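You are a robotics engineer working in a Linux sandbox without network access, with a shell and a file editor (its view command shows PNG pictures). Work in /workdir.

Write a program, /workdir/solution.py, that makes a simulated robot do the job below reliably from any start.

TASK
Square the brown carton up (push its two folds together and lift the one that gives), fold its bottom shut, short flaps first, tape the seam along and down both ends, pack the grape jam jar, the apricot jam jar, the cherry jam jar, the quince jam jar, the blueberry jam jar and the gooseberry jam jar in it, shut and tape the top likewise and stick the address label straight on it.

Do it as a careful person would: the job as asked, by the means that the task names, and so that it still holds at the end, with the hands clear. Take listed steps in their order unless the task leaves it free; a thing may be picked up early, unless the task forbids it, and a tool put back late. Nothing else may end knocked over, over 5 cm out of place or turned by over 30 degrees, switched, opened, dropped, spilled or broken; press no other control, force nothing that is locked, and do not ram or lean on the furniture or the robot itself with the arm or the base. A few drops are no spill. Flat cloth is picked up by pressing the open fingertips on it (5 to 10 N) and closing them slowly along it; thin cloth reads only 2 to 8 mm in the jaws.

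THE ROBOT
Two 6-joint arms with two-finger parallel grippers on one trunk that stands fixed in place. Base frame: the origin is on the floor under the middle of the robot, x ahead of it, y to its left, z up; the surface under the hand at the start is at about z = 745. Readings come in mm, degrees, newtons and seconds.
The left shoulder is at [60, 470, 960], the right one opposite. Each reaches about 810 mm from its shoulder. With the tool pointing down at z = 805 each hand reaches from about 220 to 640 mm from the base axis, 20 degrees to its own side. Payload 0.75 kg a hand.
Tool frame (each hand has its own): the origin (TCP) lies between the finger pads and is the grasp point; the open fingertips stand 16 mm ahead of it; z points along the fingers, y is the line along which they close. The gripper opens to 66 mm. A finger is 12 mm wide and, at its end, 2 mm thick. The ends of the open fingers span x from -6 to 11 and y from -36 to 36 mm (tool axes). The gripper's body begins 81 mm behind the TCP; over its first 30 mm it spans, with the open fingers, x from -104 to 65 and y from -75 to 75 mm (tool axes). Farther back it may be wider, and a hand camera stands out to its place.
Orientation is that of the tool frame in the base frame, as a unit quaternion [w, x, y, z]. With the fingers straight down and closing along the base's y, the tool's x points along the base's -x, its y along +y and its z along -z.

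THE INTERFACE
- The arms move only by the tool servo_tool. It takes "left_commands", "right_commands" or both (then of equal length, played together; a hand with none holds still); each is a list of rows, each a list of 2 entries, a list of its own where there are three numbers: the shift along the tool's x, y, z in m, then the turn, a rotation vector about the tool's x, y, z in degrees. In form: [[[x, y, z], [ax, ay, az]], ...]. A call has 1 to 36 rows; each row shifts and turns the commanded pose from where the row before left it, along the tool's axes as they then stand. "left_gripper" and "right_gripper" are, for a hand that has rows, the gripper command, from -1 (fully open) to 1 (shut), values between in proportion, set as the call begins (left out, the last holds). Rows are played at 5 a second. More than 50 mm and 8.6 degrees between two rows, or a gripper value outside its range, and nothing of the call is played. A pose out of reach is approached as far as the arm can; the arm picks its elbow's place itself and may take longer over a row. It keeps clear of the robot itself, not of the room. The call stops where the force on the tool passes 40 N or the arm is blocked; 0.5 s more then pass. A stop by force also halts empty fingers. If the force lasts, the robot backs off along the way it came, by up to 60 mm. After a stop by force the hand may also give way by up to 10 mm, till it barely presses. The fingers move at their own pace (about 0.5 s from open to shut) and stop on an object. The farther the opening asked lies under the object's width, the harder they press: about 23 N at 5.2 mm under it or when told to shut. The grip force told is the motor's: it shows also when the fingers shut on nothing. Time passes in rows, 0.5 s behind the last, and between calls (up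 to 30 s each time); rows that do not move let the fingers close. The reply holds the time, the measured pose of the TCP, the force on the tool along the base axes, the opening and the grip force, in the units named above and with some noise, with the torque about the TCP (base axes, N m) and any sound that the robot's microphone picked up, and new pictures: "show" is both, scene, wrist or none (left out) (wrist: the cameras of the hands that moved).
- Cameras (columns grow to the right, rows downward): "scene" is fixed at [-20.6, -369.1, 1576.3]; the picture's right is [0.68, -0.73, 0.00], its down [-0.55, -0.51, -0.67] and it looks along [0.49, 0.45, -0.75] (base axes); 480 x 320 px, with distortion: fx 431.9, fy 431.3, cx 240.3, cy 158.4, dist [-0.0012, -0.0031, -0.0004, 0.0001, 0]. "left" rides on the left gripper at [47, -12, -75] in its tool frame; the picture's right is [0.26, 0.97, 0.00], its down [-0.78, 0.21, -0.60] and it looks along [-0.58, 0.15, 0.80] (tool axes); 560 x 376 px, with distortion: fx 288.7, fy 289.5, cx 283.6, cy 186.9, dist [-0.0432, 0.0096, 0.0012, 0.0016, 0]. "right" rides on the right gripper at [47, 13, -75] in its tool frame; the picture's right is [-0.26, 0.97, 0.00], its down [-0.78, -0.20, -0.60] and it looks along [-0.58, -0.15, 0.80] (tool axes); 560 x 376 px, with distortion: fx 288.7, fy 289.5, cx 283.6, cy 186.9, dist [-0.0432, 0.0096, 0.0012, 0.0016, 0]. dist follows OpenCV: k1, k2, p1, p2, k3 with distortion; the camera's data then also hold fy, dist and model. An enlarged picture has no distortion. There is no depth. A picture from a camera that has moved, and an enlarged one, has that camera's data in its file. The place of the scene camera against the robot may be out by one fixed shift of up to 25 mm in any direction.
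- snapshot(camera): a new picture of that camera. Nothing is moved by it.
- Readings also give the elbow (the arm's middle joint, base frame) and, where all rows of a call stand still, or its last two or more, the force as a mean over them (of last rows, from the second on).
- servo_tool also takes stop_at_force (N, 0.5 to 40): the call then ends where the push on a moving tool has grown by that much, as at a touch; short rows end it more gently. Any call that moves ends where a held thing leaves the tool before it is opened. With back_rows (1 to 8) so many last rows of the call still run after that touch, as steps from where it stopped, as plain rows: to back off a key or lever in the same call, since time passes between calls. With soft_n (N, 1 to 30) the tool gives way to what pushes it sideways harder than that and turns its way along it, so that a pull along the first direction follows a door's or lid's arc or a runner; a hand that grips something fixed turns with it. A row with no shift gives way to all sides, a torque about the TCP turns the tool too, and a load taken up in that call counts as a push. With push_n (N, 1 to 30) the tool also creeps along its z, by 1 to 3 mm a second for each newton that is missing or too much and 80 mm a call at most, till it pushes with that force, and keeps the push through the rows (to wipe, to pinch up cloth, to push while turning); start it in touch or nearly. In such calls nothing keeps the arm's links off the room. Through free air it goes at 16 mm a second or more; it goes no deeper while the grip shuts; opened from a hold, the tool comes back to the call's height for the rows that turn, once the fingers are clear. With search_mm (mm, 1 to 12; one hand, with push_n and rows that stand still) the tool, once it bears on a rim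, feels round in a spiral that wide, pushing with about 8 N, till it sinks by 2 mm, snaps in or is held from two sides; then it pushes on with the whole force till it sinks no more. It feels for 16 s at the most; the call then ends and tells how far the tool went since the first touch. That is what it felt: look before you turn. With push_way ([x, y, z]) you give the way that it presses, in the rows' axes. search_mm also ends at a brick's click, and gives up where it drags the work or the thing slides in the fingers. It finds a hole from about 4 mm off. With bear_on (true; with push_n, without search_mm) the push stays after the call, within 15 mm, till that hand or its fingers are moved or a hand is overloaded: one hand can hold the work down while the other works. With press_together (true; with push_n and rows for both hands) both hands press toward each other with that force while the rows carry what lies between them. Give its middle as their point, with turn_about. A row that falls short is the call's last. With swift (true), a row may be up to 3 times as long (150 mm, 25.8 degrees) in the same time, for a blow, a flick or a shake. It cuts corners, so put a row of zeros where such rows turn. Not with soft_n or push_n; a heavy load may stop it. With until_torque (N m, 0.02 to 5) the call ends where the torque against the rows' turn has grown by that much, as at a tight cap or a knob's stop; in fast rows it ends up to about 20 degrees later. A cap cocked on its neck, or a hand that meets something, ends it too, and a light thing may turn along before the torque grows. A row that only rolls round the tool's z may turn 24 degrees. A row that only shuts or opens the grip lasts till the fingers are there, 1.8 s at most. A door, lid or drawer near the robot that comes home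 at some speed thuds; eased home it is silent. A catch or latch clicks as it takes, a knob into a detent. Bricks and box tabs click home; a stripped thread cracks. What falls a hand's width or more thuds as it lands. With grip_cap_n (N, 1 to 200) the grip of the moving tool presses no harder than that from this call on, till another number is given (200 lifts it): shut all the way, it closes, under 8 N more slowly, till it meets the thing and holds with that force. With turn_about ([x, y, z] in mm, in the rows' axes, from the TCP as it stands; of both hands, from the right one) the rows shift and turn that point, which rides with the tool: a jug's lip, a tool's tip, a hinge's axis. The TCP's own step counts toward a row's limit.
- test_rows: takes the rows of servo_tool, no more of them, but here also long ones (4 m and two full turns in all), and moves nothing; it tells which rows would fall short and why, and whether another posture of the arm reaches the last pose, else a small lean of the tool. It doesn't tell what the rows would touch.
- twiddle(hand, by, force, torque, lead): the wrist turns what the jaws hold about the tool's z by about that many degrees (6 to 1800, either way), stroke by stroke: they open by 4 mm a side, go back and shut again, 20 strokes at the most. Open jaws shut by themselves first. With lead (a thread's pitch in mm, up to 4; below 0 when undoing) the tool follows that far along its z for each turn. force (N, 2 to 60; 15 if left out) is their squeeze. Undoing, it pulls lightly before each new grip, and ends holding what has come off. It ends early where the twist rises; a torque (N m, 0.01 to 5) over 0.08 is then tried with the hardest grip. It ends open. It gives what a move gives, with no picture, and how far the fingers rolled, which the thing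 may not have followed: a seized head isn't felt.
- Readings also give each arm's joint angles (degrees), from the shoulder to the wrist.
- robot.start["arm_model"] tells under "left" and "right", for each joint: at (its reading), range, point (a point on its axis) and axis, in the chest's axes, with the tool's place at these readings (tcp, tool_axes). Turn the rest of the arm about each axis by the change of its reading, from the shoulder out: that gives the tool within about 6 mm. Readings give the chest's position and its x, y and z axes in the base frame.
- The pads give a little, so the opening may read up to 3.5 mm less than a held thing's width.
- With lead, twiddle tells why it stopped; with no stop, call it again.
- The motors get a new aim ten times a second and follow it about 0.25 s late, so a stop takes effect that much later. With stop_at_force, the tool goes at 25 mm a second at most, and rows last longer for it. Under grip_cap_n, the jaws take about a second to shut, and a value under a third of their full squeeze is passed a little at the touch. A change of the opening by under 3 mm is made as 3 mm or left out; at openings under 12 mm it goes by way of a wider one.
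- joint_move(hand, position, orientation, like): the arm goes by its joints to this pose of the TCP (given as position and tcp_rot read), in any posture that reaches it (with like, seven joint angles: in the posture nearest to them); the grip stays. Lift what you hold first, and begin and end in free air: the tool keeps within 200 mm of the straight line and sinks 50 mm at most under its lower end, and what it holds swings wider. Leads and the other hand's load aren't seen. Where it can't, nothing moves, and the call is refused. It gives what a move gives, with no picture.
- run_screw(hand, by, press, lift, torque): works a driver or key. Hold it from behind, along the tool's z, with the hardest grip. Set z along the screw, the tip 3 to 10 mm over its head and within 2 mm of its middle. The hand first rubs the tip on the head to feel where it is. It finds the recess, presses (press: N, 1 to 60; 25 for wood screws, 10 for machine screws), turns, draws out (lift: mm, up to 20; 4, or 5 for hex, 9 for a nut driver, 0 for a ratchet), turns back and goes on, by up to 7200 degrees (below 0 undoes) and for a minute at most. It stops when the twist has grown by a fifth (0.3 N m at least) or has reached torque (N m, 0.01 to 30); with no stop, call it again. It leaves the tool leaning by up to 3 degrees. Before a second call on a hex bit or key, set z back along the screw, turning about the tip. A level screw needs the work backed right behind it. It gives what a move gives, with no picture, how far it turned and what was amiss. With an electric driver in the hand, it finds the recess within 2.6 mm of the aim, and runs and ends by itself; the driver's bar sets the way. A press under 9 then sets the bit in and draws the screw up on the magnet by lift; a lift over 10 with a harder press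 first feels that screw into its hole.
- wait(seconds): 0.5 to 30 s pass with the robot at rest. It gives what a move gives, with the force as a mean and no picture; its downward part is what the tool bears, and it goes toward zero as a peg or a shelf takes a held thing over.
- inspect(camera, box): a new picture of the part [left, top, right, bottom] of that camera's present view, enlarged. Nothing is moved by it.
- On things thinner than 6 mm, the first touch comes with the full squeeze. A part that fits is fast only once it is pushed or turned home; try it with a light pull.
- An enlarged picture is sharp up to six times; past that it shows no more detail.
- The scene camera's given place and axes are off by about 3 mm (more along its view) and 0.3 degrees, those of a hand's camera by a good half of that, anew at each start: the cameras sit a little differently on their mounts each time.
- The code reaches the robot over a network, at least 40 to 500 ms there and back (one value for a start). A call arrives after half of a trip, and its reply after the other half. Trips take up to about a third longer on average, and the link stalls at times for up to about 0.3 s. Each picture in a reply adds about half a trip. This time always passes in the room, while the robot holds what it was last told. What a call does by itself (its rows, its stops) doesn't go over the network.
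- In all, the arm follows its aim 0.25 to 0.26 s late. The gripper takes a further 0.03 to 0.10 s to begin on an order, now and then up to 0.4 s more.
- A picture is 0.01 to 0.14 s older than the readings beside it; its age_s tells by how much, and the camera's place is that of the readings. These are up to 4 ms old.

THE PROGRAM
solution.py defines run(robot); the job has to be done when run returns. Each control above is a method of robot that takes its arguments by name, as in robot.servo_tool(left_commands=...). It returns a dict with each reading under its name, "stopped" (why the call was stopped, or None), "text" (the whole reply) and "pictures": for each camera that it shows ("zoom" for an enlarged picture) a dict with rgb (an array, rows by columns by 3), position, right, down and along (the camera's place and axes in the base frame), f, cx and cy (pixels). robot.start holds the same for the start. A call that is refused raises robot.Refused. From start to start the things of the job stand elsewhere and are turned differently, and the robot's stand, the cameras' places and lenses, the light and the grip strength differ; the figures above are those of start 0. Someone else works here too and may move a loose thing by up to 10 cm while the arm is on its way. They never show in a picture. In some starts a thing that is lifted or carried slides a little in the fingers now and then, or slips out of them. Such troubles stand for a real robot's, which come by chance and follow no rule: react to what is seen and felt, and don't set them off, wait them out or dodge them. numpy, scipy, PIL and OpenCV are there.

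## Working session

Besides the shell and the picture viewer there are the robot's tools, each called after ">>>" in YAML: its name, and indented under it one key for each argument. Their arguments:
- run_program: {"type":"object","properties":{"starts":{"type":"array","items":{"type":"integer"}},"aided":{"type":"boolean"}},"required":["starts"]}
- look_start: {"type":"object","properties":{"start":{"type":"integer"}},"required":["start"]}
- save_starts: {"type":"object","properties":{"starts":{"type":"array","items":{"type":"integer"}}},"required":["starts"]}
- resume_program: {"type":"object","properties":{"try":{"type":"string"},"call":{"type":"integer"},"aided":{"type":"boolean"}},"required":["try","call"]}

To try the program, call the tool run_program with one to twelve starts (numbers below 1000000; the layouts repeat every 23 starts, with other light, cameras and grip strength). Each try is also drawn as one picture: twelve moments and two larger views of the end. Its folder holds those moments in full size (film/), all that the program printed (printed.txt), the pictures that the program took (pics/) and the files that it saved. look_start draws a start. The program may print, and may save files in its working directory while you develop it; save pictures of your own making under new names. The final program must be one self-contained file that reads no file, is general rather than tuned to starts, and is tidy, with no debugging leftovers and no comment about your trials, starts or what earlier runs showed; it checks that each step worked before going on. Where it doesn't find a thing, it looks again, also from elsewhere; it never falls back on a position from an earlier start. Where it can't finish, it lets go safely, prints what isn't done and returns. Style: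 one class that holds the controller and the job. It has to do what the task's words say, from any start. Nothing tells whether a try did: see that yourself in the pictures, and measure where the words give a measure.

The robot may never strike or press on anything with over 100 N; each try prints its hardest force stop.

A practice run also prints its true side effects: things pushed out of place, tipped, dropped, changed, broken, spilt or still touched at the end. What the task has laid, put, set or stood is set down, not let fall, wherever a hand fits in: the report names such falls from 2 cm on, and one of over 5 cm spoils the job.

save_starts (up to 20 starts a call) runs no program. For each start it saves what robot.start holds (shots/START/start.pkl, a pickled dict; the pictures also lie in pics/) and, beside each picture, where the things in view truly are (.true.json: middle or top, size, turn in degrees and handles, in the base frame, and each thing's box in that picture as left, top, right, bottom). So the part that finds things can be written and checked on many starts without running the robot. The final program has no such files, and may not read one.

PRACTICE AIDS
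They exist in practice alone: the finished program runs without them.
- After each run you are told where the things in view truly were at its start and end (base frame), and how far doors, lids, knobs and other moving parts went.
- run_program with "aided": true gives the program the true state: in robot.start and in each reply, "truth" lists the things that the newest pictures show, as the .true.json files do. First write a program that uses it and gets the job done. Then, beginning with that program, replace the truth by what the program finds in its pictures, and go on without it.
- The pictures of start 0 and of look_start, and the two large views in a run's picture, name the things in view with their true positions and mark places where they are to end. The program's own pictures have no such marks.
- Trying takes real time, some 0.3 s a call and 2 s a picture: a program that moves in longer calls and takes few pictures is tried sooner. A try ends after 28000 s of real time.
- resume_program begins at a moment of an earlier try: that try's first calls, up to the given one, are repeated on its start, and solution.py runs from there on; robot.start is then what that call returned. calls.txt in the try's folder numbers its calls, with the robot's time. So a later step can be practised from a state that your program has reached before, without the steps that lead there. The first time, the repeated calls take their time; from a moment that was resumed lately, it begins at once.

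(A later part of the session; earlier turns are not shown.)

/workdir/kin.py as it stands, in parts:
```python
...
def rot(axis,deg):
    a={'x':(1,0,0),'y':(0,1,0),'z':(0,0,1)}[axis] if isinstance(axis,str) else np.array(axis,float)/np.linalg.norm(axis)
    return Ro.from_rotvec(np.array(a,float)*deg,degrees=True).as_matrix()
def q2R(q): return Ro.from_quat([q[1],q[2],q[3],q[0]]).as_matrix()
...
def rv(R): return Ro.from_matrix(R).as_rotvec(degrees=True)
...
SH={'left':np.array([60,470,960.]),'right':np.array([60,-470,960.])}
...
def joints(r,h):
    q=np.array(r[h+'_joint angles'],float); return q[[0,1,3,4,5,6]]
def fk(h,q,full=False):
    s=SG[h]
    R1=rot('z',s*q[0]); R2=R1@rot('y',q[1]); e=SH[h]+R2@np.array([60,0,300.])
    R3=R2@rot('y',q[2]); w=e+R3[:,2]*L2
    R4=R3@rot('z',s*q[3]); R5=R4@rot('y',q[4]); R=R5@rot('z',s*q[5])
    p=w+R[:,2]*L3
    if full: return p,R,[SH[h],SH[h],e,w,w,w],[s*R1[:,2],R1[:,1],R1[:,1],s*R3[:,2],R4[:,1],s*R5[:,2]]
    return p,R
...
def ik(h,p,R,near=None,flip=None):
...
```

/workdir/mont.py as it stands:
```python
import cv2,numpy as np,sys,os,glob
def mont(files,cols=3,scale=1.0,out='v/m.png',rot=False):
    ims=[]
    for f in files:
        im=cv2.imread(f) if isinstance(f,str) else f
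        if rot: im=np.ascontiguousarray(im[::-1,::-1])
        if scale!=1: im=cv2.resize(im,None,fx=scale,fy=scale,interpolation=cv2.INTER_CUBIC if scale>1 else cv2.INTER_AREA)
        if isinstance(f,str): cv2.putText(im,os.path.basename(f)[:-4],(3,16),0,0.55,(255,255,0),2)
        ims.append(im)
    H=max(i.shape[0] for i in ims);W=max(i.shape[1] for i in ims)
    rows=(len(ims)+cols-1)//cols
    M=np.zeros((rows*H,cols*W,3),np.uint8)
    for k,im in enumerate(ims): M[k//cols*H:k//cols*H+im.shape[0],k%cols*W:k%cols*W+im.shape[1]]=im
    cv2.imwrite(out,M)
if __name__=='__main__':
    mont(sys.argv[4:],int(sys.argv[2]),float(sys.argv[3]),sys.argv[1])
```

>>> run_program:
  starts: [4,13]

```text
start 4: the program ran to its end; ended at 290 s after 137 calls; force stops 0; side effects: none; picture: runs/007_start4/film.png
truly, at the start (base frame, mm): grape jam jar middle [544.0, 383.0, 783.0], turned 126.0 degrees; brown carton inside top [317.0, -5.0, 818.0], turned 0.0 degrees; apricot jam jar middle [503.0, 463.0, 783.0], turned 104.0 degrees; cherry jam jar middle [467.0, 342.0, 783.0], turned 138.0 degrees; quince jam jar middle [425.0, 422.0, 783.0], turned 113.0 degrees; blueberry jam jar middle [389.0, 301.0, 783.0], turned 118.0 degrees; gooseberry jam jar middle [347.0, 381.0, 783.0], turned 130.0 degrees; address label middle [443.0, -176.0, 820.0], turned -87.0 degrees; brown carton left wall middle [286.0, 37.0, 753.0], turned to 2.0 degrees (shut 90.0, open 0.0); brown carton left bottom flap middle [287.0, -43.0, 753.0], turned to 0.0 degrees (shut 90.0, open 0.0); brown carton left top flap middle [286.0, 116.0, 753.0], turned to 0.0 degrees (shut 90.0, open 0.0); brown carton front bottom flap middle [317.0, -47.0, 747.0], turned to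 0.0 degrees (shut 90.0, open 0.0); brown carton front top flap middle [316.0, 121.0, 747.0], turned to 0.0 degrees (shut 90.0, open 0.0); brown carton back wall middle [456.0, 38.0, 756.0], turned to 178.0 degrees (shut 90.0, open 0.0); brown carton back bottom flap middle [457.0, -46.0, 756.0], turned to 0.0 degrees (shut 90.0, open 0.0); brown carton back top flap middle [456.0, 121.0, 756.0], turned to 0.0 degrees (shut 90.0, open 0.0)
truly, at the end (base frame, mm): grape jam jar middle [544.0, 383.0, 783.0], turned 126.0 degrees; brown carton inside top [317.0, -5.0, 818.0], turned 0.0 degrees; apricot jam jar middle [503.0, 463.0, 783.0], turned 104.0 degrees; cherry jam jar middle [467.0, 342.0, 783.0], turned 138.0 degrees; quince jam jar middle [425.0, 422.0, 783.0], turned 113.0 degrees; blueberry jam jar middle [389.0, 301.0, 783.0], turned 118.0 degrees; gooseberry jam jar middle [347.0, 381.0, 783.0], turned 130.0 degrees; address label middle [443.0, -176.0, 820.0], turned -87.0 degrees; red tape gun middle [363.0, -420.0, 774.0], turned -7.0 degrees; jam jar board middle [446.0, 382.0, 750.0], turned 118.0 degrees; label feeder middle [469.0, -175.0, 782.0], turned -87.0 degrees; brown carton front top flap middle [316.0, 121.0, 747.0], turned to 0.0 degrees (shut 90.0, open 0.0); brown carton left top flap middle [286.0, 116.0, 753.0], turned to 0.0 degrees (shut 90.0, open 0.0)
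truly, parts that move: brown carton left wall turns from 90 (shut) to 0 (open) degrees: 2 at the start, 2 to 2 on the way, 2 at the end; brown carton left bottom flap turns from 90 (shut) to 0 (open) degrees: 0 at the start, 0 to 0 on the way, 0 at the end; brown carton left top flap turns from 90 (shut) to 0 (open) degrees: 0 at the start, 0 to 0 on the way, 0 at the end; brown carton front bottom flap turns from 90 (shut) to 0 (open) degrees: 0 at the start, 0 to 0 on the way, 0 at the end; brown carton front top flap turns from 90 (shut) to 0 (open) degrees: 0 at the start, 0 to 0 on the way, 0 at the end; brown carton back wall turns from 90 (shut) to 0 (open) degrees: 178 at the start, 178 to 178 on the way, 178 at the end; brown carton back bottom flap turns from 90 (shut) to 0 (open) degrees: 0 at the start, 0 to 0 on the way, 0 at the end; brown carton back top flap turns from 90 (shut) to 0 (open) degrees: 0 at the start, 0 to 0 on the way, 0 at the end

start 13: the program ran to its end; ended at 239 s after 137 calls; force stops 0; side effects: none; picture: runs/007_start13/film.png
truly, at the start (base frame, mm): brown carton middle [383.0, -93.0, 747.0], turned -7.0 degrees; grape jam jar middle [432.0, 310.0, 783.0], turned -115.0 degrees; brown carton inside top [378.0, -135.0, 818.0], turned -7.0 degrees; apricot jam jar middle [383.0, 234.0, 783.0], turned -137.0 degrees; cherry jam jar middle [506.0, 262.0, 783.0], turned -103.0 degrees; quince jam jar middle [457.0, 186.0, 783.0], turned -128.0 degrees; blueberry jam jar middle [580.0, 214.0, 783.0], turned -123.0 degrees; gooseberry jam jar middle [531.0, 139.0, 783.0], turned -111.0 degrees; address label middle [535.0, -354.0, 820.0], turned -97.0 degrees; brown carton left wall middle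 [353.0, -90.0, 753.0], turned to 2.0 degrees (shut 90.0, open 0.0); brown carton left bottom flap middle [344.0, -169.0, 753.0], turned to 0.0 degrees (shut 90.0, open 0.0); brown carton left top flap middle [362.0, -10.0, 753.0], turned to 0.0 degrees (shut 90.0, open 0.0); brown carton front bottom flap middle [373.0, -176.0, 747.0], turned to 0.0 degrees (shut 90.0, open 0.0); jam jar board middle [482.0, 224.0, 750.0], turned -123.0 degrees; brown carton front top flap middle [392.0, -10.0, 747.0], turned to 0.0 degrees (shut 90.0, open 0.0); brown carton back wall middle [522.0, -109.0, 756.0], turned to 178.0 degrees (shut 90.0, open 0.0)
truly, at the end (base frame, mm): grape jam jar middle [432.0, 310.0, 783.0], turned -115.0 degrees; apricot jam jar middle [383.0, 234.0, 783.0], turned -137.0 degrees; cherry jam jar middle [506.0, 262.0, 783.0], turned -103.0 degrees; quince jam jar middle [457.0, 186.0, 783.0], turned -128.0 degrees; blueberry jam jar middle [580.0, 214.0, 783.0], turned -123.0 degrees; gooseberry jam jar middle [531.0, 139.0, 783.0], turned -111.0 degrees; address label middle [535.0, -354.0, 820.0], turned -97.0 degrees; red tape gun middle [397.0, -544.0, 774.0], turned -6.0 degrees; label feeder middle [561.0, -358.0, 782.0], turned -97.0 degrees; jam jar board middle [482.0, 224.0, 750.0], turned -123.0 degrees; brown carton left bottom flap middle [344.0, -169.0, 753.0], turned to 0.0 degrees (shut 90.0, open 0.0); brown carton front bottom flap middle [373.0, -176.0, 747.0], turned to 0.0 degrees (shut 90.0, open 0.0); brown carton back bottom flap middle [512.0, -192.0, 756.0], turned to 0.0 degrees (shut 90.0, open 0.0)
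truly, parts that move: brown carton left wall turns from 90 (shut) to 0 (open) degrees: 2 at the start, 2 to 2 on the way, 2 at the end; brown carton left bottom flap turns from 90 (shut) to 0 (open) degrees: 0 at the start, 0 to 0 on the way, 0 at the end; brown carton left top flap turns from 90 (shut) to 0 (open) degrees: 0 at the start, 0 to 0 on the way, 0 at the end; brown carton front bottom flap turns from 90 (shut) to 0 (open) degrees: 0 at the start, 0 to 0 on the way, 0 at the end; brown carton front top flap turns from 90 (shut) to 0 (open) degrees: 0 at the start, 0 to 0 on the way, 0 at the end; brown carton back wall turns from 90 (shut) to 0 (open) degrees: 178 at the start, 178 to 178 on the way, 178 at the end; brown carton back bottom flap turns from 90 (shut) to 0 (open) degrees: 0 at the start, 0 to 0 on the way, 0 at the end; brown carton back top flap turns from 90 (shut) to 0 (open) degrees: 0 at the start, 0 to 0 on the way, 0 at the end
```

```bash
cd /workdir; ls runs; D=$(ls -d runs/* | tail -1); grep -v snap $D/log.txt | cut -c1-220 | tail -12; python3 mont.py v/a.png 8 0.4 $D/pics/*left.png $D/pics/*right.png
```

```text
003_start7
004_start1
005_start1
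006_start9
007_start13
007_start4
126 play t=267.9 | r [ 418.2 -234.7 1027.9] e[-1.5 -2.1 -7.8] r[-0.5  1.1 -0.6] F[-8.  -4.7 -3.2] w66.0
127 jm t=271.7 | r [366.7 -66.6 896.8] e[  0.   -4.5 -17.1] r[-1.8  1.6 -0.8] F[ 3.2  4.2 -3.5] w66.0
128 play t=273.6 | r [370.6 -74.4 889.3] e[ -3.3  -0.8 -16.7] r[-1.6  1.4  0.1] F[ 6.5  8.3 -0.9] w66.0
129 play t=275.5 | r [372.7 -70.1 904.5] e[ -3.6  -4.8 -21.1] r[-1.9  1.8 -0.2] F[-0.9  0.2 -5.4] w66.0
130 jm t=279.1 | r [273.8 -99.3 906. ] e[  0.8  -2.8 -13.2] r[-1.4  1.   0.2] F[ 5.9  9.6 -0.6] w66.0
131 play t=280.9 | r [272.2 -94.  904. ] e[ 1.9 -1.7 -3.8] r[-0.3  0.2  0.2] F[ 1.4 -0.7  3.1] w66.0
132 play t=282.6 | r [257.1 -87.1 892.4] e[ 0.2 -6.3 -7.6] r[-1.2  0.4  0.2] F[-3.7 -8.1 -0.5] w66.0
133 jm t=284.6 | r [ 423.5 -337.9  956.7] e[ -0.9   1.4 -10.3] r[-0.6  1.8  0.5] F[8.  3.9 1. ] w66.0
134 play t=286.0 | r [ 425.7 -337.7  963.7] e[ -4.2  -2.6 -10.3] r[-0.7  1.6  0.2] F[-4.8 -2.2 -2.1] w66.0
135 play t=288.0 | r [ 408.8 -347.6  976.2] e[ -3.3   0.9 -13.1] r[-0.6  1.7  0. ] F[ 3.3  2.4 -2.5] w66.0
136 jm t=289.7 | r [ 332.2 -449.4 1044.5] e[ 2.2  0.6 -5.5] r[-0.2  0.9 -0.2] F[7.4 1.9 2.9] w66.0
   STATE 
```

View /workdir/v/a.png

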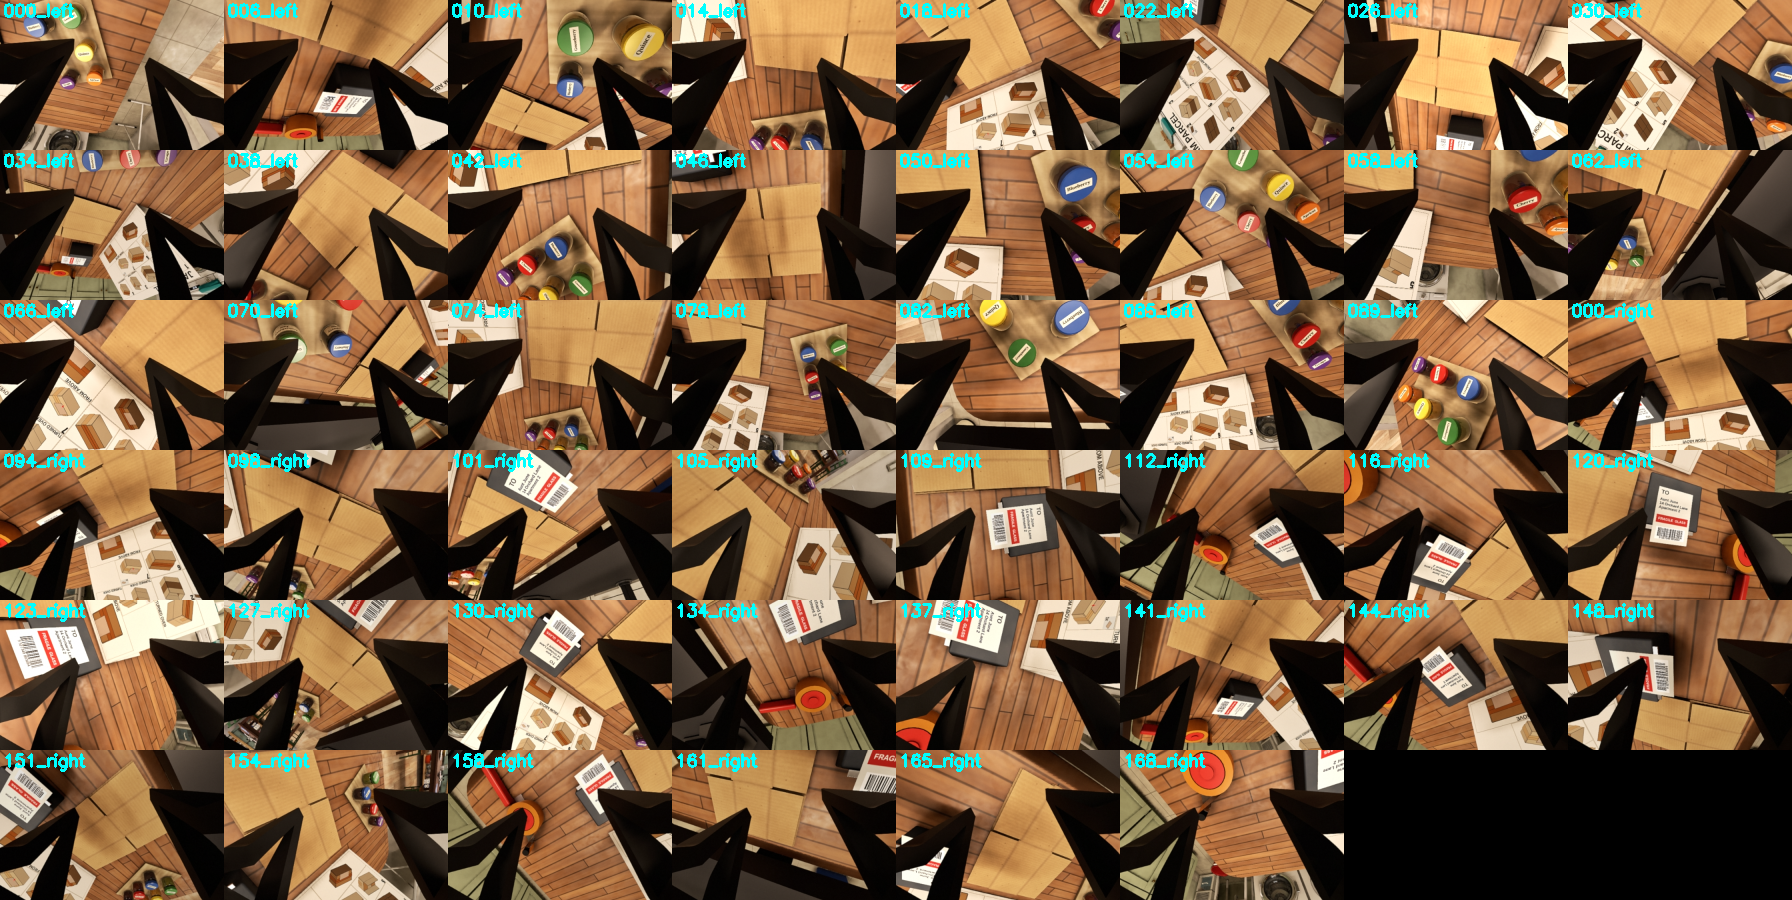

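```bash
cd /workdir; cat > cal2.py <<'EOF'
from kin import *
import pickle,sys
np.set_printoptions(precision=2,suppress=True,linewidth=200)
for D in sys.argv[1:]:
  L=pickle.load(open(D+'/log.pkl','rb'))
  for h in ('left','right'):
    rows=[];prev=None
    for tag,cmd,r in L:
        if 'left_position' not in r: continue
        q=joints(r,h); qc=ik(h,*cmd[h],near=q)
        if prev is not None and abs(qc-prev[1]).max()>0.01:
            p,R,P,A=fk(h,q,True)
            # gravity moment arms
            e,w=P[2],P[3]; g=np.array([0,0,-1.])
            pts=[(SH[h]+e)/2,(e+w)/2,w+R[:,2]*70]
            G=[[np.cross(x-P[j],g)@A[j]/1000 if k>=(0,0,1,2,2,2)[j] else 0 for k,x in enumerate(pts)] for j in range(6)]
            rows.append((q-qc,qc-prev[1],q-prev[0],np.array(G),tag))
        prev=(q,qc)
    E=np.array([r[0] for r in rows]);Dq=np.array([r[1] for r in rows]);Dm=np.array([r[2] for r in rows]);G=np.array([r[3] for r in rows]); jm=np.array([r[4]=='jm' for r in rows])
    print(D,h)
    for j in range(6):
        ok=(abs(Dm[:,j])>0.3)&~jm
        X=np.c_[np.ones(len(E)),np.sign(Dm[:,j]),G[:,j]@[0.3,0.6,1]][ok]
        c=np.linalg.lstsq(X,E[ok,j],rcond=None)[0]; print(' j',j,ok.sum(),c,'res',np.std(E[ok,j]-X@c).round(2),'raw',E[ok,j].std().round(2))
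EOF
python3 cal2.py runs/007_start4 runs/007_start13
```

```text
runs/007_start4 left
 j 0 32 [-0.01 -0.25  0.  ] res 0.11 raw 0.27
 j 1 32 [ 0.1  -0.59  1.54] res 0.21 raw 0.65
 j 2 36 [-0.45 -0.46  2.45] res 0.17 raw 0.49
 j 3 25 [-0.01 -0.07  7.16] res 0.22 raw 0.25
 j 4 37 [ 0.05 -0.13  2.69] res 0.15 raw 0.2
 j 5 35 [-0.1  -0.27 -0.  ] res 0.29 raw 0.39
runs/007_start4 right
 j 0 26 [ 0.01 -0.27  0.  ] res 0.09 raw 0.28
 j 1 29 [-0.13 -0.68  1.9 ] res 0.17 raw 0.7
 j 2 38 [-0.19 -0.43  1.89] res 0.2 raw 0.48
 j 3 28 [-0.06 -0.14  8.64] res 0.35 raw 0.42
 j 4 39 [-0.06 -0.06  0.31] res 0.18 raw 0.19
 j 5 37 [-0.02 -0.36  0.  ] res 0.32 raw 0.48
runs/007_start13 left
 j 0 35 [ 0.03 -0.27  0.  ] res 0.16 raw 0.32
 j 1 31 [ 0.35 -0.66  1.08] res 0.23 raw 0.71
 j 2 36 [-0.34 -0.44  2.31] res 0.3 raw 0.53
 j 3 27 [ 0.04 -0.13  3.9 ] res 0.23 raw 0.27
 j 4 38 [ 0.03 -0.16  0.78] res 0.31 raw 0.35
 j 5 32 [-0.03 -0.36 -0.  ] res 0.29 raw 0.46
runs/007_start13 right
 j 0 26 [ 0.02 -0.29  0.  ] res 0.13 raw 0.31
 j 1 29 [ 0.13 -0.59  1.49] res 0.19 raw 0.6
 j 2 37 [ 0.38 -0.52  0.48] res 0.27 raw 0.58
 j 3 29 [ 0.02 -0.01  5.  ] res 0.33 raw 0.34
 j 4 39 [-0.01 -0.18  7.77] res 0.19 raw 0.3
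 j 5 36 [-0.04 -0.27 -0.  ] res 0.33 raw 0.42
```

```bash
cd /workdir; cat > cal3.py <<'EOF'
from kin import *
import pickle,sys,cv2,time
from scipy.optimize import least_squares
from scipy.sparse import lil_matrix
class Pic:
    def __init__(s,d,h,q):
        s.rgb=d['rgb']; s.h=h; s.q=q; s.C=np.array(d['position'],float); s.R=Ro.from_matrix(np.array([d['right'],d['down'],d['along']]).T).as_matrix()
        s.K=np.array([[d['f'],0,d['cx']],[0,d.get('fy',d['f']),d['cy']],[0,0,1.]]); s.d=np.array(d.get('dist',[0]*5),float)
    def proj(s,P,C=None,R=None):
        X=(P-(s.C if C is None else C))@(s.R if R is None else R); z=np.maximum(X[...,2],1e-3); x=np.clip(X[...,0]/z,-2,2); y=np.clip(X[...,1]/z,-2,2)
        k1,k2,p1,p2,k3=s.d; r2=x*x+y*y; g=1+k1*r2+k2*r2*r2
        return np.stack([s.K[0,2]+s.K[0,0]*(x*g+2*p1*x*y+p2*(r2+2*x*x)),s.K[1,2]+s.K[1,1]*(y*g+p1*(r2+2*y*y)+2*p2*x*y)],-1)
def feats(p,res=1.25):
    xs=np.arange(150,900,res); ys=np.arange(-750,750,res); X,Y=np.meshgrid(xs,ys); P=np.stack([X,Y,0*X+750],-1)
    u=p.proj(P).astype(np.float32); g=cv2.cvtColor(p.rgb,cv2.COLOR_RGB2GRAY)
    im=cv2.remap(g,u[...,0],u[...,1],cv2.INTER_LINEAR)
    m=cv2.erode((cv2.GaussianBlur(p.rgb.max(2),(0,0),2)>50).astype(np.uint8),np.ones((9,9)),borderValue=0)
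    m=cv2.remap(m,u[...,0],u[...,1],cv2.INTER_NEAREST)*(np.linalg.norm(P-p.C,axis=-1)<2.2*(p.C[2]-745)).astype(np.uint8)
    sift=cv2.SIFT_create(contrastThreshold=0.012,edgeThreshold=12)
    k=sift.detect(im,m); d={}
    for a in k:
        if a.size>3: a.angle=0; d[(round(a.pt[0]),round(a.pt[1]))]=a
    k,des=sift.compute(im,list(d.values()))
    W=np.array([[150+a.pt[0]*res,-750+a.pt[1]*res,750] for a in k]); X=(W-p.C)@p.R
    p.W=W; p.ray=X/X[:,2:]; p.des=np.sqrt(des/des.sum(1,keepdims=True))
def match(a,b):
    D=np.linalg.norm(a.W[:,None]-b.W[None],axis=2); S=np.sqrt(np.maximum(2-2*a.des@b.des.T,0)); S[D>70]=2
    j=S.argmin(1); s=np.partition(S,1,axis=1); ok=(s[:,0]<0.85*s[:,1])&(s[:,0]<0.55)&(S.argmin(0)[j]==np.arange(len(j)))
    i=np.nonzero(ok)[0]; j=j[i]
    if len(i)<10: return None
    Hm,inl=cv2.findHomography(a.W[i,:2],b.W[j,:2],cv2.RANSAC,2.5)
    if Hm is None or inl.sum()<10: return None
    inl=inl[:,0]>0; return i[inl],j[inl]
if __name__=='__main__':
    D=sys.argv[1]; L=pickle.load(open(D+'/log.pkl','rb')); P=[]
    for tag,cmd,r in L:
        for h in('left','right'):
            if h in r.get('pictures',{}):
                p=Pic(r['pictures'][h],h,joints(r,h)); p.qc=ik(h,*cmd[h],near=p.q); p.tp=np.array(r[h+'_position']); p.tR=q2R(r[h+'_tcp_rot']); feats(p); P.append(p)
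    M=[]
    for a in range(len(P)):
        for b in range(a):
            m=match(P[a],P[b])
            if m is not None: M+=[(a,b,i,j) for i,j in zip(*m)]
    print(len(M),[len(p.W) for p in P]); M=np.array(M); print(np.bincount(M[:,:2].ravel()))
    pickle.dump((P,M),open(D+'/m.pkl','wb'))
EOF
time python3 cal3.py runs/007_start4; time python3 cal3.py runs/007_start13
```

```text
7366 [736, 380, 225, 226, 321, 613, 538, 388, 520, 579, 354, 388, 266, 270, 480, 269, 300, 347, 206, 526, 893, 255, 371, 488, 367, 226, 296, 217, 371, 243, 326, 359, 370, 350, 600, 387, 340, 351, 397, 246, 423, 438, 520, 182, 290, 494]
[133 332  93 222 256 474 447 485 282 489 352 313 390 290 313 222 240 109 188 421 670  23 404 409 167 277 290 321 539 176 295 339 253 465 594 167 263 163 329 193 598 540 401 274 307 224]
8485 [843, 659, 190, 319, 380, 693, 546, 396, 580, 610, 383, 422, 256, 360, 483, 373, 325, 341, 271, 666, 939, 250, 403, 544, 624, 245, 321, 227, 314, 257, 352, 355, 448, 429, 669, 413, 357, 435, 488, 285, 566, 580, 623, 167, 299, 422]
[819 541 137 121 426 706 738 430 713 344 486 240 322 314 245 271 111 347  26 750 884  90 330 277 677 261 241 219 263 134 398 340 281 526 515 150 220 448 472 302 544 595 270  39 325  82]
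real	0m14.586s
user	0m21.005s
sys	0m0.837s

real	0m17.156s
user	0m26.709s
sys	0m0.610s
```

```bash
cd /workdir; cat > cal4.py <<'EOF'
from cal3 import *
import json
np.set_printoptions(precision=2,suppress=True,linewidth=200)
def load(D):
    P,M=pickle.load(open(D+'/m.pkl','rb')); n=int(D.split('start')[1])%23
    T={}
    for c in ['scene','left','right']:
        for t in json.load(open(f'shots/{n}/pics/000_{c}.true.json'))['things']: T[t['name']]=t
    ra=np.array([P[a].ray[i] for a,b,i,j in M]); rb=np.array([P[b].ray[j] for a,b,i,j in M])
    W=np.array([(P[a].W[i]+P[b].W[j])/2 for a,b,i,j in M])
    t=T['brown carton inside']; Rc=rot('z',t['yaw']); loc=(W-t['top'])@Rc-[0,42,0]
    z=np.full(len(M),745.); z[(abs(loc[:,0]-70)<178)&(abs(loc[:,1])<126)]=757
    J=np.array([t['centre'] for k,t in T.items() if k.endswith('jar')]); ok=np.linalg.norm(W[:,None,:2]-J[None,:,:2],axis=2).min(1)>75
    ok&=np.linalg.norm(W[:,:2]-T['address label']['centre'][:2],axis=1)>130
    ok&=(W[:,0]<600)|(abs(W[:,1])>330)
    ok&=W[:,0]>215
    return P,M[ok],ra[ok],rb[ok],z[ok],T
def resid(Cs,Rs,M,ra,rb,z):
    out=[];dd=0
    for k,r in ((0,ra),(1,rb)):
        d=np.einsum('nij,nj->ni',Rs[M[:,k]],r); C=Cs[M[:,k]]; t=(z-C[:,2])/d[:,2]; out.append((C+d*t[:,None])[:,:2]); dd=dd+t
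    return ((out[0]-out[1])/dd[:,None]*580).ravel()
def free(P,M,ra,rb,z):
    n=len(P); C0=np.array([p.C for p in P]); R0=np.array([p.R for p in P])
    def poses(x): x=x.reshape(n,6); return C0+x[:,:3],Ro.from_rotvec(x[:,3:],degrees=True).as_matrix()@R0
    def f(x): return np.r_[resid(*poses(x),M,ra,rb,z),(x.reshape(n,6)/[30,30,30,10,10,10]).ravel()]
    S=lil_matrix((2*len(M)+6*n,6*n),dtype=int)
    for k,(a,b,_,_) in enumerate(M): S[2*k:2*k+2,6*a:6*a+6]=1; S[2*k:2*k+2,6*b:6*b+6]=1
    for k in range(6*n): S[2*len(M)+k,k]=1
    from scipy.optimize._numdiff import approx_derivative,group_columns
    S=S.tocsr(); g=group_columns(S); x=np.zeros(6*n)
    for sc in (20,10,5,3,2,1,1,1,.7,.7,.7,.7):
        r=f(x); Jm=approx_derivative(f,x,method='2-point',abs_step=1e-4,sparsity=(S,g)).toarray(); w=np.ones(len(r)); e=r[:2*len(M)].reshape(-1,2); w[:2*len(M)]=np.repeat(1/(1+(e**2).sum(1)/sc**2),2)
        Hs=Jm.T@(Jm*w[:,None]); x-=np.linalg.solve(Hs,Jm.T@(w*r))
    print('free med',np.median(abs(f(x)[:2*len(M)])),len(M))
    return poses(x),Hs
if __name__=='__main__':
    D=sys.argv[1]; P,M,ra,rb,z,T=load(D); (Cs,Rs),Hs=free(P,M,ra,rb,z); cnt=np.bincount(M[:,:2].ravel(),minlength=len(P))
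    out=[]
    for p,C,R,c in zip(P,Cs,Rs,cnt):
        Dm=R@p.R.T; tp=C+Dm@(p.tp-p.C); out.append((p.h,p.q,p.qc,p.tp,p.tR,tp,Dm@p.tR,c))
        if len(out)%3==0: print(p.h,c,p.q.round(),tp-p.tp,rv(Dm))
    pickle.dump(out,open(D+'/free.pkl','wb'))
EOF
time python3 cal4.py runs/007_start4;  python3 cal4.py runs/007_start13 | head -1
cat > cal5.py <<'EOF'
from kin import *
import pickle,sys
from scipy.optimize import least_squares
np.set_printoptions(precision=2,suppress=True,linewidth=200)
def grav(h,q):
    p,R,P,A=fk(h,q,True); e,w=P[2],P[3]; g=np.array([0,0,-1.]); pts=[(SH[h]+e)/2,(e+w)/2,w+R[:,2]*70-R[:,0]*10]
    return np.array([[np.cross(x-P[j],g)@A[j]/1000 if k>=(0,0,1,2,2,2)[j] else 0 for k,x in enumerate(pts)] for j in range(6)])@[.3,.6,1]
for D in sys.argv[1:]:
    O=[o for o in pickle.load(open(D+'/free.pkl','rb')) if o[-1]>50]; G=[grav(o[0],o[1]) for o in O]
    for model in ('off','off tool','off grav','off grav tool','off grav back','off grav back tool'):
        def f(x):
            out=[]
            for o,g in zip(O,G):
                h,q,qc,tp,tR,p,R,c=o; y=x[4+24*(h=='right'):][:24]; dq=y[:6].copy()
                if 'grav' in model: dq+=y[6:12]*g
                if 'back' in model: dq+=y[12:18]*np.where(np.isin(np.arange(6),[3,4]),np.tanh(g/0.005),np.tanh((qc-q)/0.1)*np.isin(np.arange(6),[0,5]))
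                pm,Rm=fk(h,q+dq)
                if 'tool' in model: pm=pm+Rm@y[18:21]; Rm=Rm@Ro.from_rotvec(y[21:24],degrees=True).as_matrix()
                Z=rot('z',x[2]); c0=np.array([400,0,745.]); cam=p+R@[47,0,-75]; cam=c0+Z@(cam-c0)*(1+x[3]/100)+[x[0],x[1],0]; R2=Z@R; p2=cam-R2@[47,0,-75]
                out+=list(p2-pm)+list(rv(R2@Rm.T)*4)
            return np.r_[out,x*0.02]
        x=least_squares(f,np.zeros(52),loss='soft_l1').x; r=f(x)[:-52].reshape(-1,6)
        print(D,model,np.median(abs(r),0)/[1,1,1,4,4,4],'gauge',x[:4])
        if model in('off','off grav back tool','off grav tool'):
            for k in (4,28): print('     ',*[x[k+i:k+i+6] for i in (0,6,12,18) if abs(x[k+i:k+i+6]).max()>0.01])
EOF
python3 cal5.py runs/007_start4 runs/007_start13
```

```text
free med 0.2897680250797503 4877
left 29 [ 63.  45.  55. -11.  73. -16.] [-2.22 -1.93  2.49] [0.94 1.71 3.21]
left 343 [ 44.  38.  44.  -1. 107.   3.] [-3.81  3.83 -0.78] [-2.13  0.13  0.61]
left 217 [47. 18. 80.  0. 65. 65.] [-6.08  3.97  0.54] [-1.86  0.27  1.12]
left 228 [  35.   -5.  128. -155.  -33. -100.] [-13.13   7.05  -2.51] [-0.86  2.1   0.96]
left 180 [ 24.   5. 108.  -5.  74. -16.] [-4.87  2.23 -1.48] [-1.8  -0.61  1.17]
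left 42 [52. 53. 34.  1. 73. 75.] [-4.25  5.2   0.85] [-2.03  0.6   0.91]
left 442 [47. -1. 93. -0. 89. 44.] [-6.49  2.25  0.01] [-1.96  0.29  0.81]
left 290 [  54.   -8.  150. -116.   39.  -89.] [-10.72   5.9   -7.08] [-0.52  2.22  1.25]
right 71 [  31.   26.   74.    4.   84. -120.] [ 0.11 -0.61  4.85] [ 0.76  4.56 -3.87]
right 53 [58. 27. 78. -3. 89. 88.] [-1.64 -6.43  4.21] [-0.56  2.87 -4.74]
right 89 [ 28.  -4. 136. 137.  14. -32.] [11.67 -0.33  6.9 ] [ 6.05  2.16 -3.32]
right 65 [ 39.  14.  87.   2.  74. 129.] [-2.44 -2.66  0.44] [ 0.88  4.25 -4.48]
right 64 [49. 41. 47.  2. 98. 67.] [-1.02 -4.25  1.93] [-0.39  3.69 -3.83]
right 452 [46. 18. 96. 54. 50.  4.] [ 3.14 -2.4   6.82] [ 0.99  6.09 -2.17]
right 294 [61. 22. 93.  5. 68. 12.] [-1.25 -4.67  2.08] [-1.09  3.52 -5.12]
free med 0.31717640576668593 4759
runs/007_start4 off [1.07 0.91 0.54 0.14 0.13 0.07] gauge [-0.44 -8.07 -1.03 -0.12]
      [ 0.21 -0.35  0.66  1.52 -1.43  0.03]
      [-1.83 -0.67  0.86  3.13  2.35  3.32]
runs/007_start4 off tool [0.44 0.56 0.56 0.1  0.09 0.05] gauge [-0.26 -7.01 -1.07  0.08]
runs/007_start4 off grav [1.03 0.72 0.4  0.09 0.13 0.06] gauge [-0.55 -8.58 -1.11 -0.11]
runs/007_start4 off grav tool [0.45 0.58 0.43 0.08 0.08 0.05] gauge [-0.91 -7.44 -1.13  0.03]
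      [ 0.17 -0.43  0.36  1.61 -1.32 -0.08] [0.   0.05 0.59 5.13 1.83 9.37] [ 0.34  2.65  0.03 -0.14 -0.07  0.08]
      [-1.71 -1.06  0.26  3.11  2.33  1.76] [ 0.    0.4   2.    3.68 -1.42 -6.59] [-0.91  0.6  -0.27 -0.07 -0.08  1.77]
runs/007_start4 off grav back [1.04 0.84 0.41 0.1  0.12 0.06] gauge [-0.4  -8.63 -1.14 -0.14]
runs/007_start4 off grav back tool [0.42 0.56 0.46 0.07 0.09 0.05] gauge [-0.89 -7.46 -1.15  0.03]
      [ 0.15 -0.4   0.28  1.62 -1.29 -0.06] [-0.    0.01  0.75  1.42  6.39  6.89] [-0.01  0.    0.    0.08 -0.12 -0.04] [ 0.3   2.67  0.02 -0.15 -0.08  0.1 ]
      [-1.71 -1.07  0.22  3.11  2.34  1.78] [-0.    0.4   2.12  4.92  1.98 -9.03] [ 0.01  0.   -0.   -0.03 -0.08 -0.02] [-0.88  0.63 -0.27 -0.08 -0.07  1.78]
runs/007_start13 off [0.68 1.1  0.89 0.14 0.1  0.07] gauge [-0.83  1.84  0.24 -3.96]
      [ 1.07  0.2   0.21 -2.69 -3.06  1.24]
      [ 1.34  0.62 -0.58 -3.48 -1.7  -1.69]
runs/007_start13 off tool [0.65 0.46 0.59 0.14 0.07 0.08] gauge [-0.27  1.17  0.12 -4.15]
runs/007_start13 off grav [0.74 1.08 0.78 0.13 0.12 0.09] gauge [-0.88  2.41  0.31 -3.85]
runs/007_start13 off grav tool [0.59 0.45 0.75 0.13 0.08 0.08] gauge [-0.2   1.89  0.21 -4.01]
      [ 1.17 -0.02  1.35 -2.74 -2.83  0.66] [-0.    0.32 -3.27  0.76 -1.42 -5.86] [-1.97  0.28  0.63  0.1  -0.1  -0.68]
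      [ 1.27  0.75 -0.08 -3.54 -1.73 -0.87] [-0.   -0.22 -1.52 -1.1   4.51  9.3 ] [ 0.47  1.32  1.1   0.03  0.16 -0.85]
runs/007_start13 off grav back [0.74 0.98 0.78 0.13 0.12 0.08] gauge [-0.96  2.42  0.3  -3.8 ]
runs/007_start13 off grav back tool [0.58 0.44 0.7  0.15 0.08 0.06] gauge [-0.27  2.09  0.21 -4.01]
      [ 1.16 -0.06  1.41 -2.75 -2.87  0.67] [ 0.    0.35 -3.33 -4.16 -4.49 -7.89] [ 0.   -0.    0.    0.09  0.08 -0.04] [-1.98  0.39  0.66  0.08 -0.11 -0.68]
      [ 1.31  0.78 -0.21 -3.54 -1.73 -0.82] [-0.   -0.23 -1.23 -0.47 11.1   4.96] [-0.02 -0.   -0.   -0.02 -0.14 -0.04] [ 0.54  1.37  1.02  0.02  0.17 -0.85]
real	0m1.450s
user	0m2.344s
sys	0m0.096s
```

```bash
cd /workdir; cat > cal6.py <<'EOF'
from cal4 import *
def fitmodel(P,M,ra,rb,z,sag=0):
    def poses(x):
        Cs=[];Rs=[]
        for p in P:
            y=x[12*(p.h=='right'):][:12]; p0,R0=fk(p.h,p.q); p1,R1=fk(p.h,p.q+y[:6]); D=R1@R0.T
            Cs.append(p1+D@(p.C-p0)+R1@y[6:9]); Rs.append(R1@Ro.from_rotvec(y[9:],degrees=True).as_matrix()@R0.T@p.R)
        return np.array(Cs),np.array(Rs)
    sig=np.tile([1.5,1,1,3,3,3,1.5,1.5,1.5,.15,.15,.15],2)/6
    x=np.zeros(24)
    for sc in (20,8,3,1.5,1):
        x=least_squares(lambda x:np.r_[resid(*poses(x),M,ra,rb,z),x/sig],x,loss='cauchy',f_scale=sc,max_nfev=6).x
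    print('med',np.median(abs(resid(*poses(x),M,ra,rb,z))))
    return x
if __name__=='__main__':
  for D in sys.argv[1:]:
    P,M,ra,rb,z,T=load(D); x=fitmodel(P,M,ra,rb,z); print(x.reshape(2,12))
EOF
time python3 cal6.py runs/007_start4 runs/007_start13
```

```text
med 0.4779836220396096
[[ 0.09  0.08  0.04  1.46 -1.28 -0.11  0.26  1.92 -1.03 -0.14 -0.07 -0.  ]
 [-1.84 -0.25  0.32  3.05  2.51  3.5  -0.3   0.68 -1.29  0.06 -0.12 -0.  ]]
med 0.5388796659464796
[[ 1.31 -0.04  0.24 -2.64 -3.05  0.99 -2.35  1.39  2.39  0.18 -0.01 -0.  ]
 [ 1.14  0.31 -0.11 -3.43 -1.93 -1.83  0.19  0.93  0.68  0.    0.25 -0.  ]]
real	0m6.391s
user	0m10.706s
sys	0m0.112s
```

```bash
cd /workdir; cat > cal7.py <<'EOF'
from kin import *
import pickle,sys
np.set_printoptions(precision=2,suppress=True,linewidth=200)
rows=[]
for D in sys.argv[1:]:
  L=pickle.load(open(D+'/log.pkl','rb'))
  for h in ('left','right'):
    prev=None
    for tag,cmd,r in L:
        if 'left_position' not in r: continue
        q=joints(r,h); qc=ik(h,*cmd[h],near=q)
        if prev is not None and abs(qc-prev[1]).max()>0.01 and tag!='jm':
            p,R,P,A=fk(h,q,True)
            e,w=P[2],P[3]; g=np.array([0,0,-1.])
            pts=[(SH[h]+e)/2,(e+w)/2,w+R[:,2]*70-R[:,0]*12]
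            G=[[np.cross(x-P[j],g)@A[j]/1000 if k>=(0,0,1,2,2,2)[j] else 0 for k,x in enumerate(pts)] for j in range(6)]
            rows.append((q-qc,qc-prev[1],q-prev[0],np.array(G)))
        prev=(q,qc)
E,Dq,Dm,G=[np.array([r[k] for r in rows]) for k in range(4)]
for j in range(6):
    ok=(abs(Dm[:,j])>0.6)
    X=np.c_[np.sign(Dm[:,j]),G[:,j]@[0.3,0.6,1]][ok]
    c=np.linalg.lstsq(X,E[ok,j],rcond=None)[0]; print(' j',j,ok.sum(),c,'res',np.std(E[ok,j]-X@c).round(2),'raw',E[ok,j].std().round(2))
    if j in (0,1,2):
        k=np.argsort(Dm[:,j]); print(np.c_[Dm[k,j],(E[:,j]-c[1]*G[:,j]@[0.3,0.6,1])[k]][::8].T)
EOF
python3 cal7.py runs/007_start4 runs/007_start13
```

```text
 j 0 95 [-0.27  0.  ] res 0.13 raw 0.3
[[-3.9  -2.   -1.7  -1.2  -0.9  -0.7  -0.4  -0.3  -0.1   0.    0.    0.    0.1   0.3   0.3   0.5   0.7   1.    1.3   1.6   2.6   3.6 ]
 [ 0.29  0.58  0.7   0.25  0.12  0.27  0.27  0.15  0.13  0.3  -0.43 -0.27 -0.15 -0.45 -0.43 -0.   -0.25 -0.28 -0.32 -0.38 -0.11 -0.02]]
 j 1 98 [-0.63  1.66] res 0.21 raw 0.68
[[-6.   -2.6  -1.9  -1.3  -1.1  -0.8  -0.5  -0.4  -0.2  -0.1   0.    0.    0.    0.1   0.3   0.5   0.8   1.3   1.5   1.8   2.5   3.3 ]
 [ 0.71  0.81  0.54  0.71  0.51  0.66  0.57  1.05  0.47  0.5   0.36  0.21 -0.14 -0.33 -1.07 -0.52 -0.5  -0.37 -0.63 -0.73 -0.98 -0.9 ]]
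 j 2 133 [-0.46  1.42] res 0.24 raw 0.52
[[-11.6   -7.1   -3.1   -2.7   -2.2   -1.8   -1.5   -1.2   -0.9   -0.7   -0.2   -0.1    0.     0.1    0.4    1.1    1.6    1.8    2.3    2.7    3.7    6.  ]
 [  0.63   0.44   0.72   0.17   0.26   0.74   0.52   0.27   0.64   0.5    0.01   0.24  -0.4   -0.37  -0.54  -0.45  -0.4   -0.38  -0.55  -0.29  -0.56  -0.25]]
 j 3 89 [-0.12  5.92] res 0.3 raw 0.35
 j 4 145 [-0.13  4.12] res 0.23 raw 0.27
 j 5 114 [-0.32 16.27] res 0.32 raw 0.46
```

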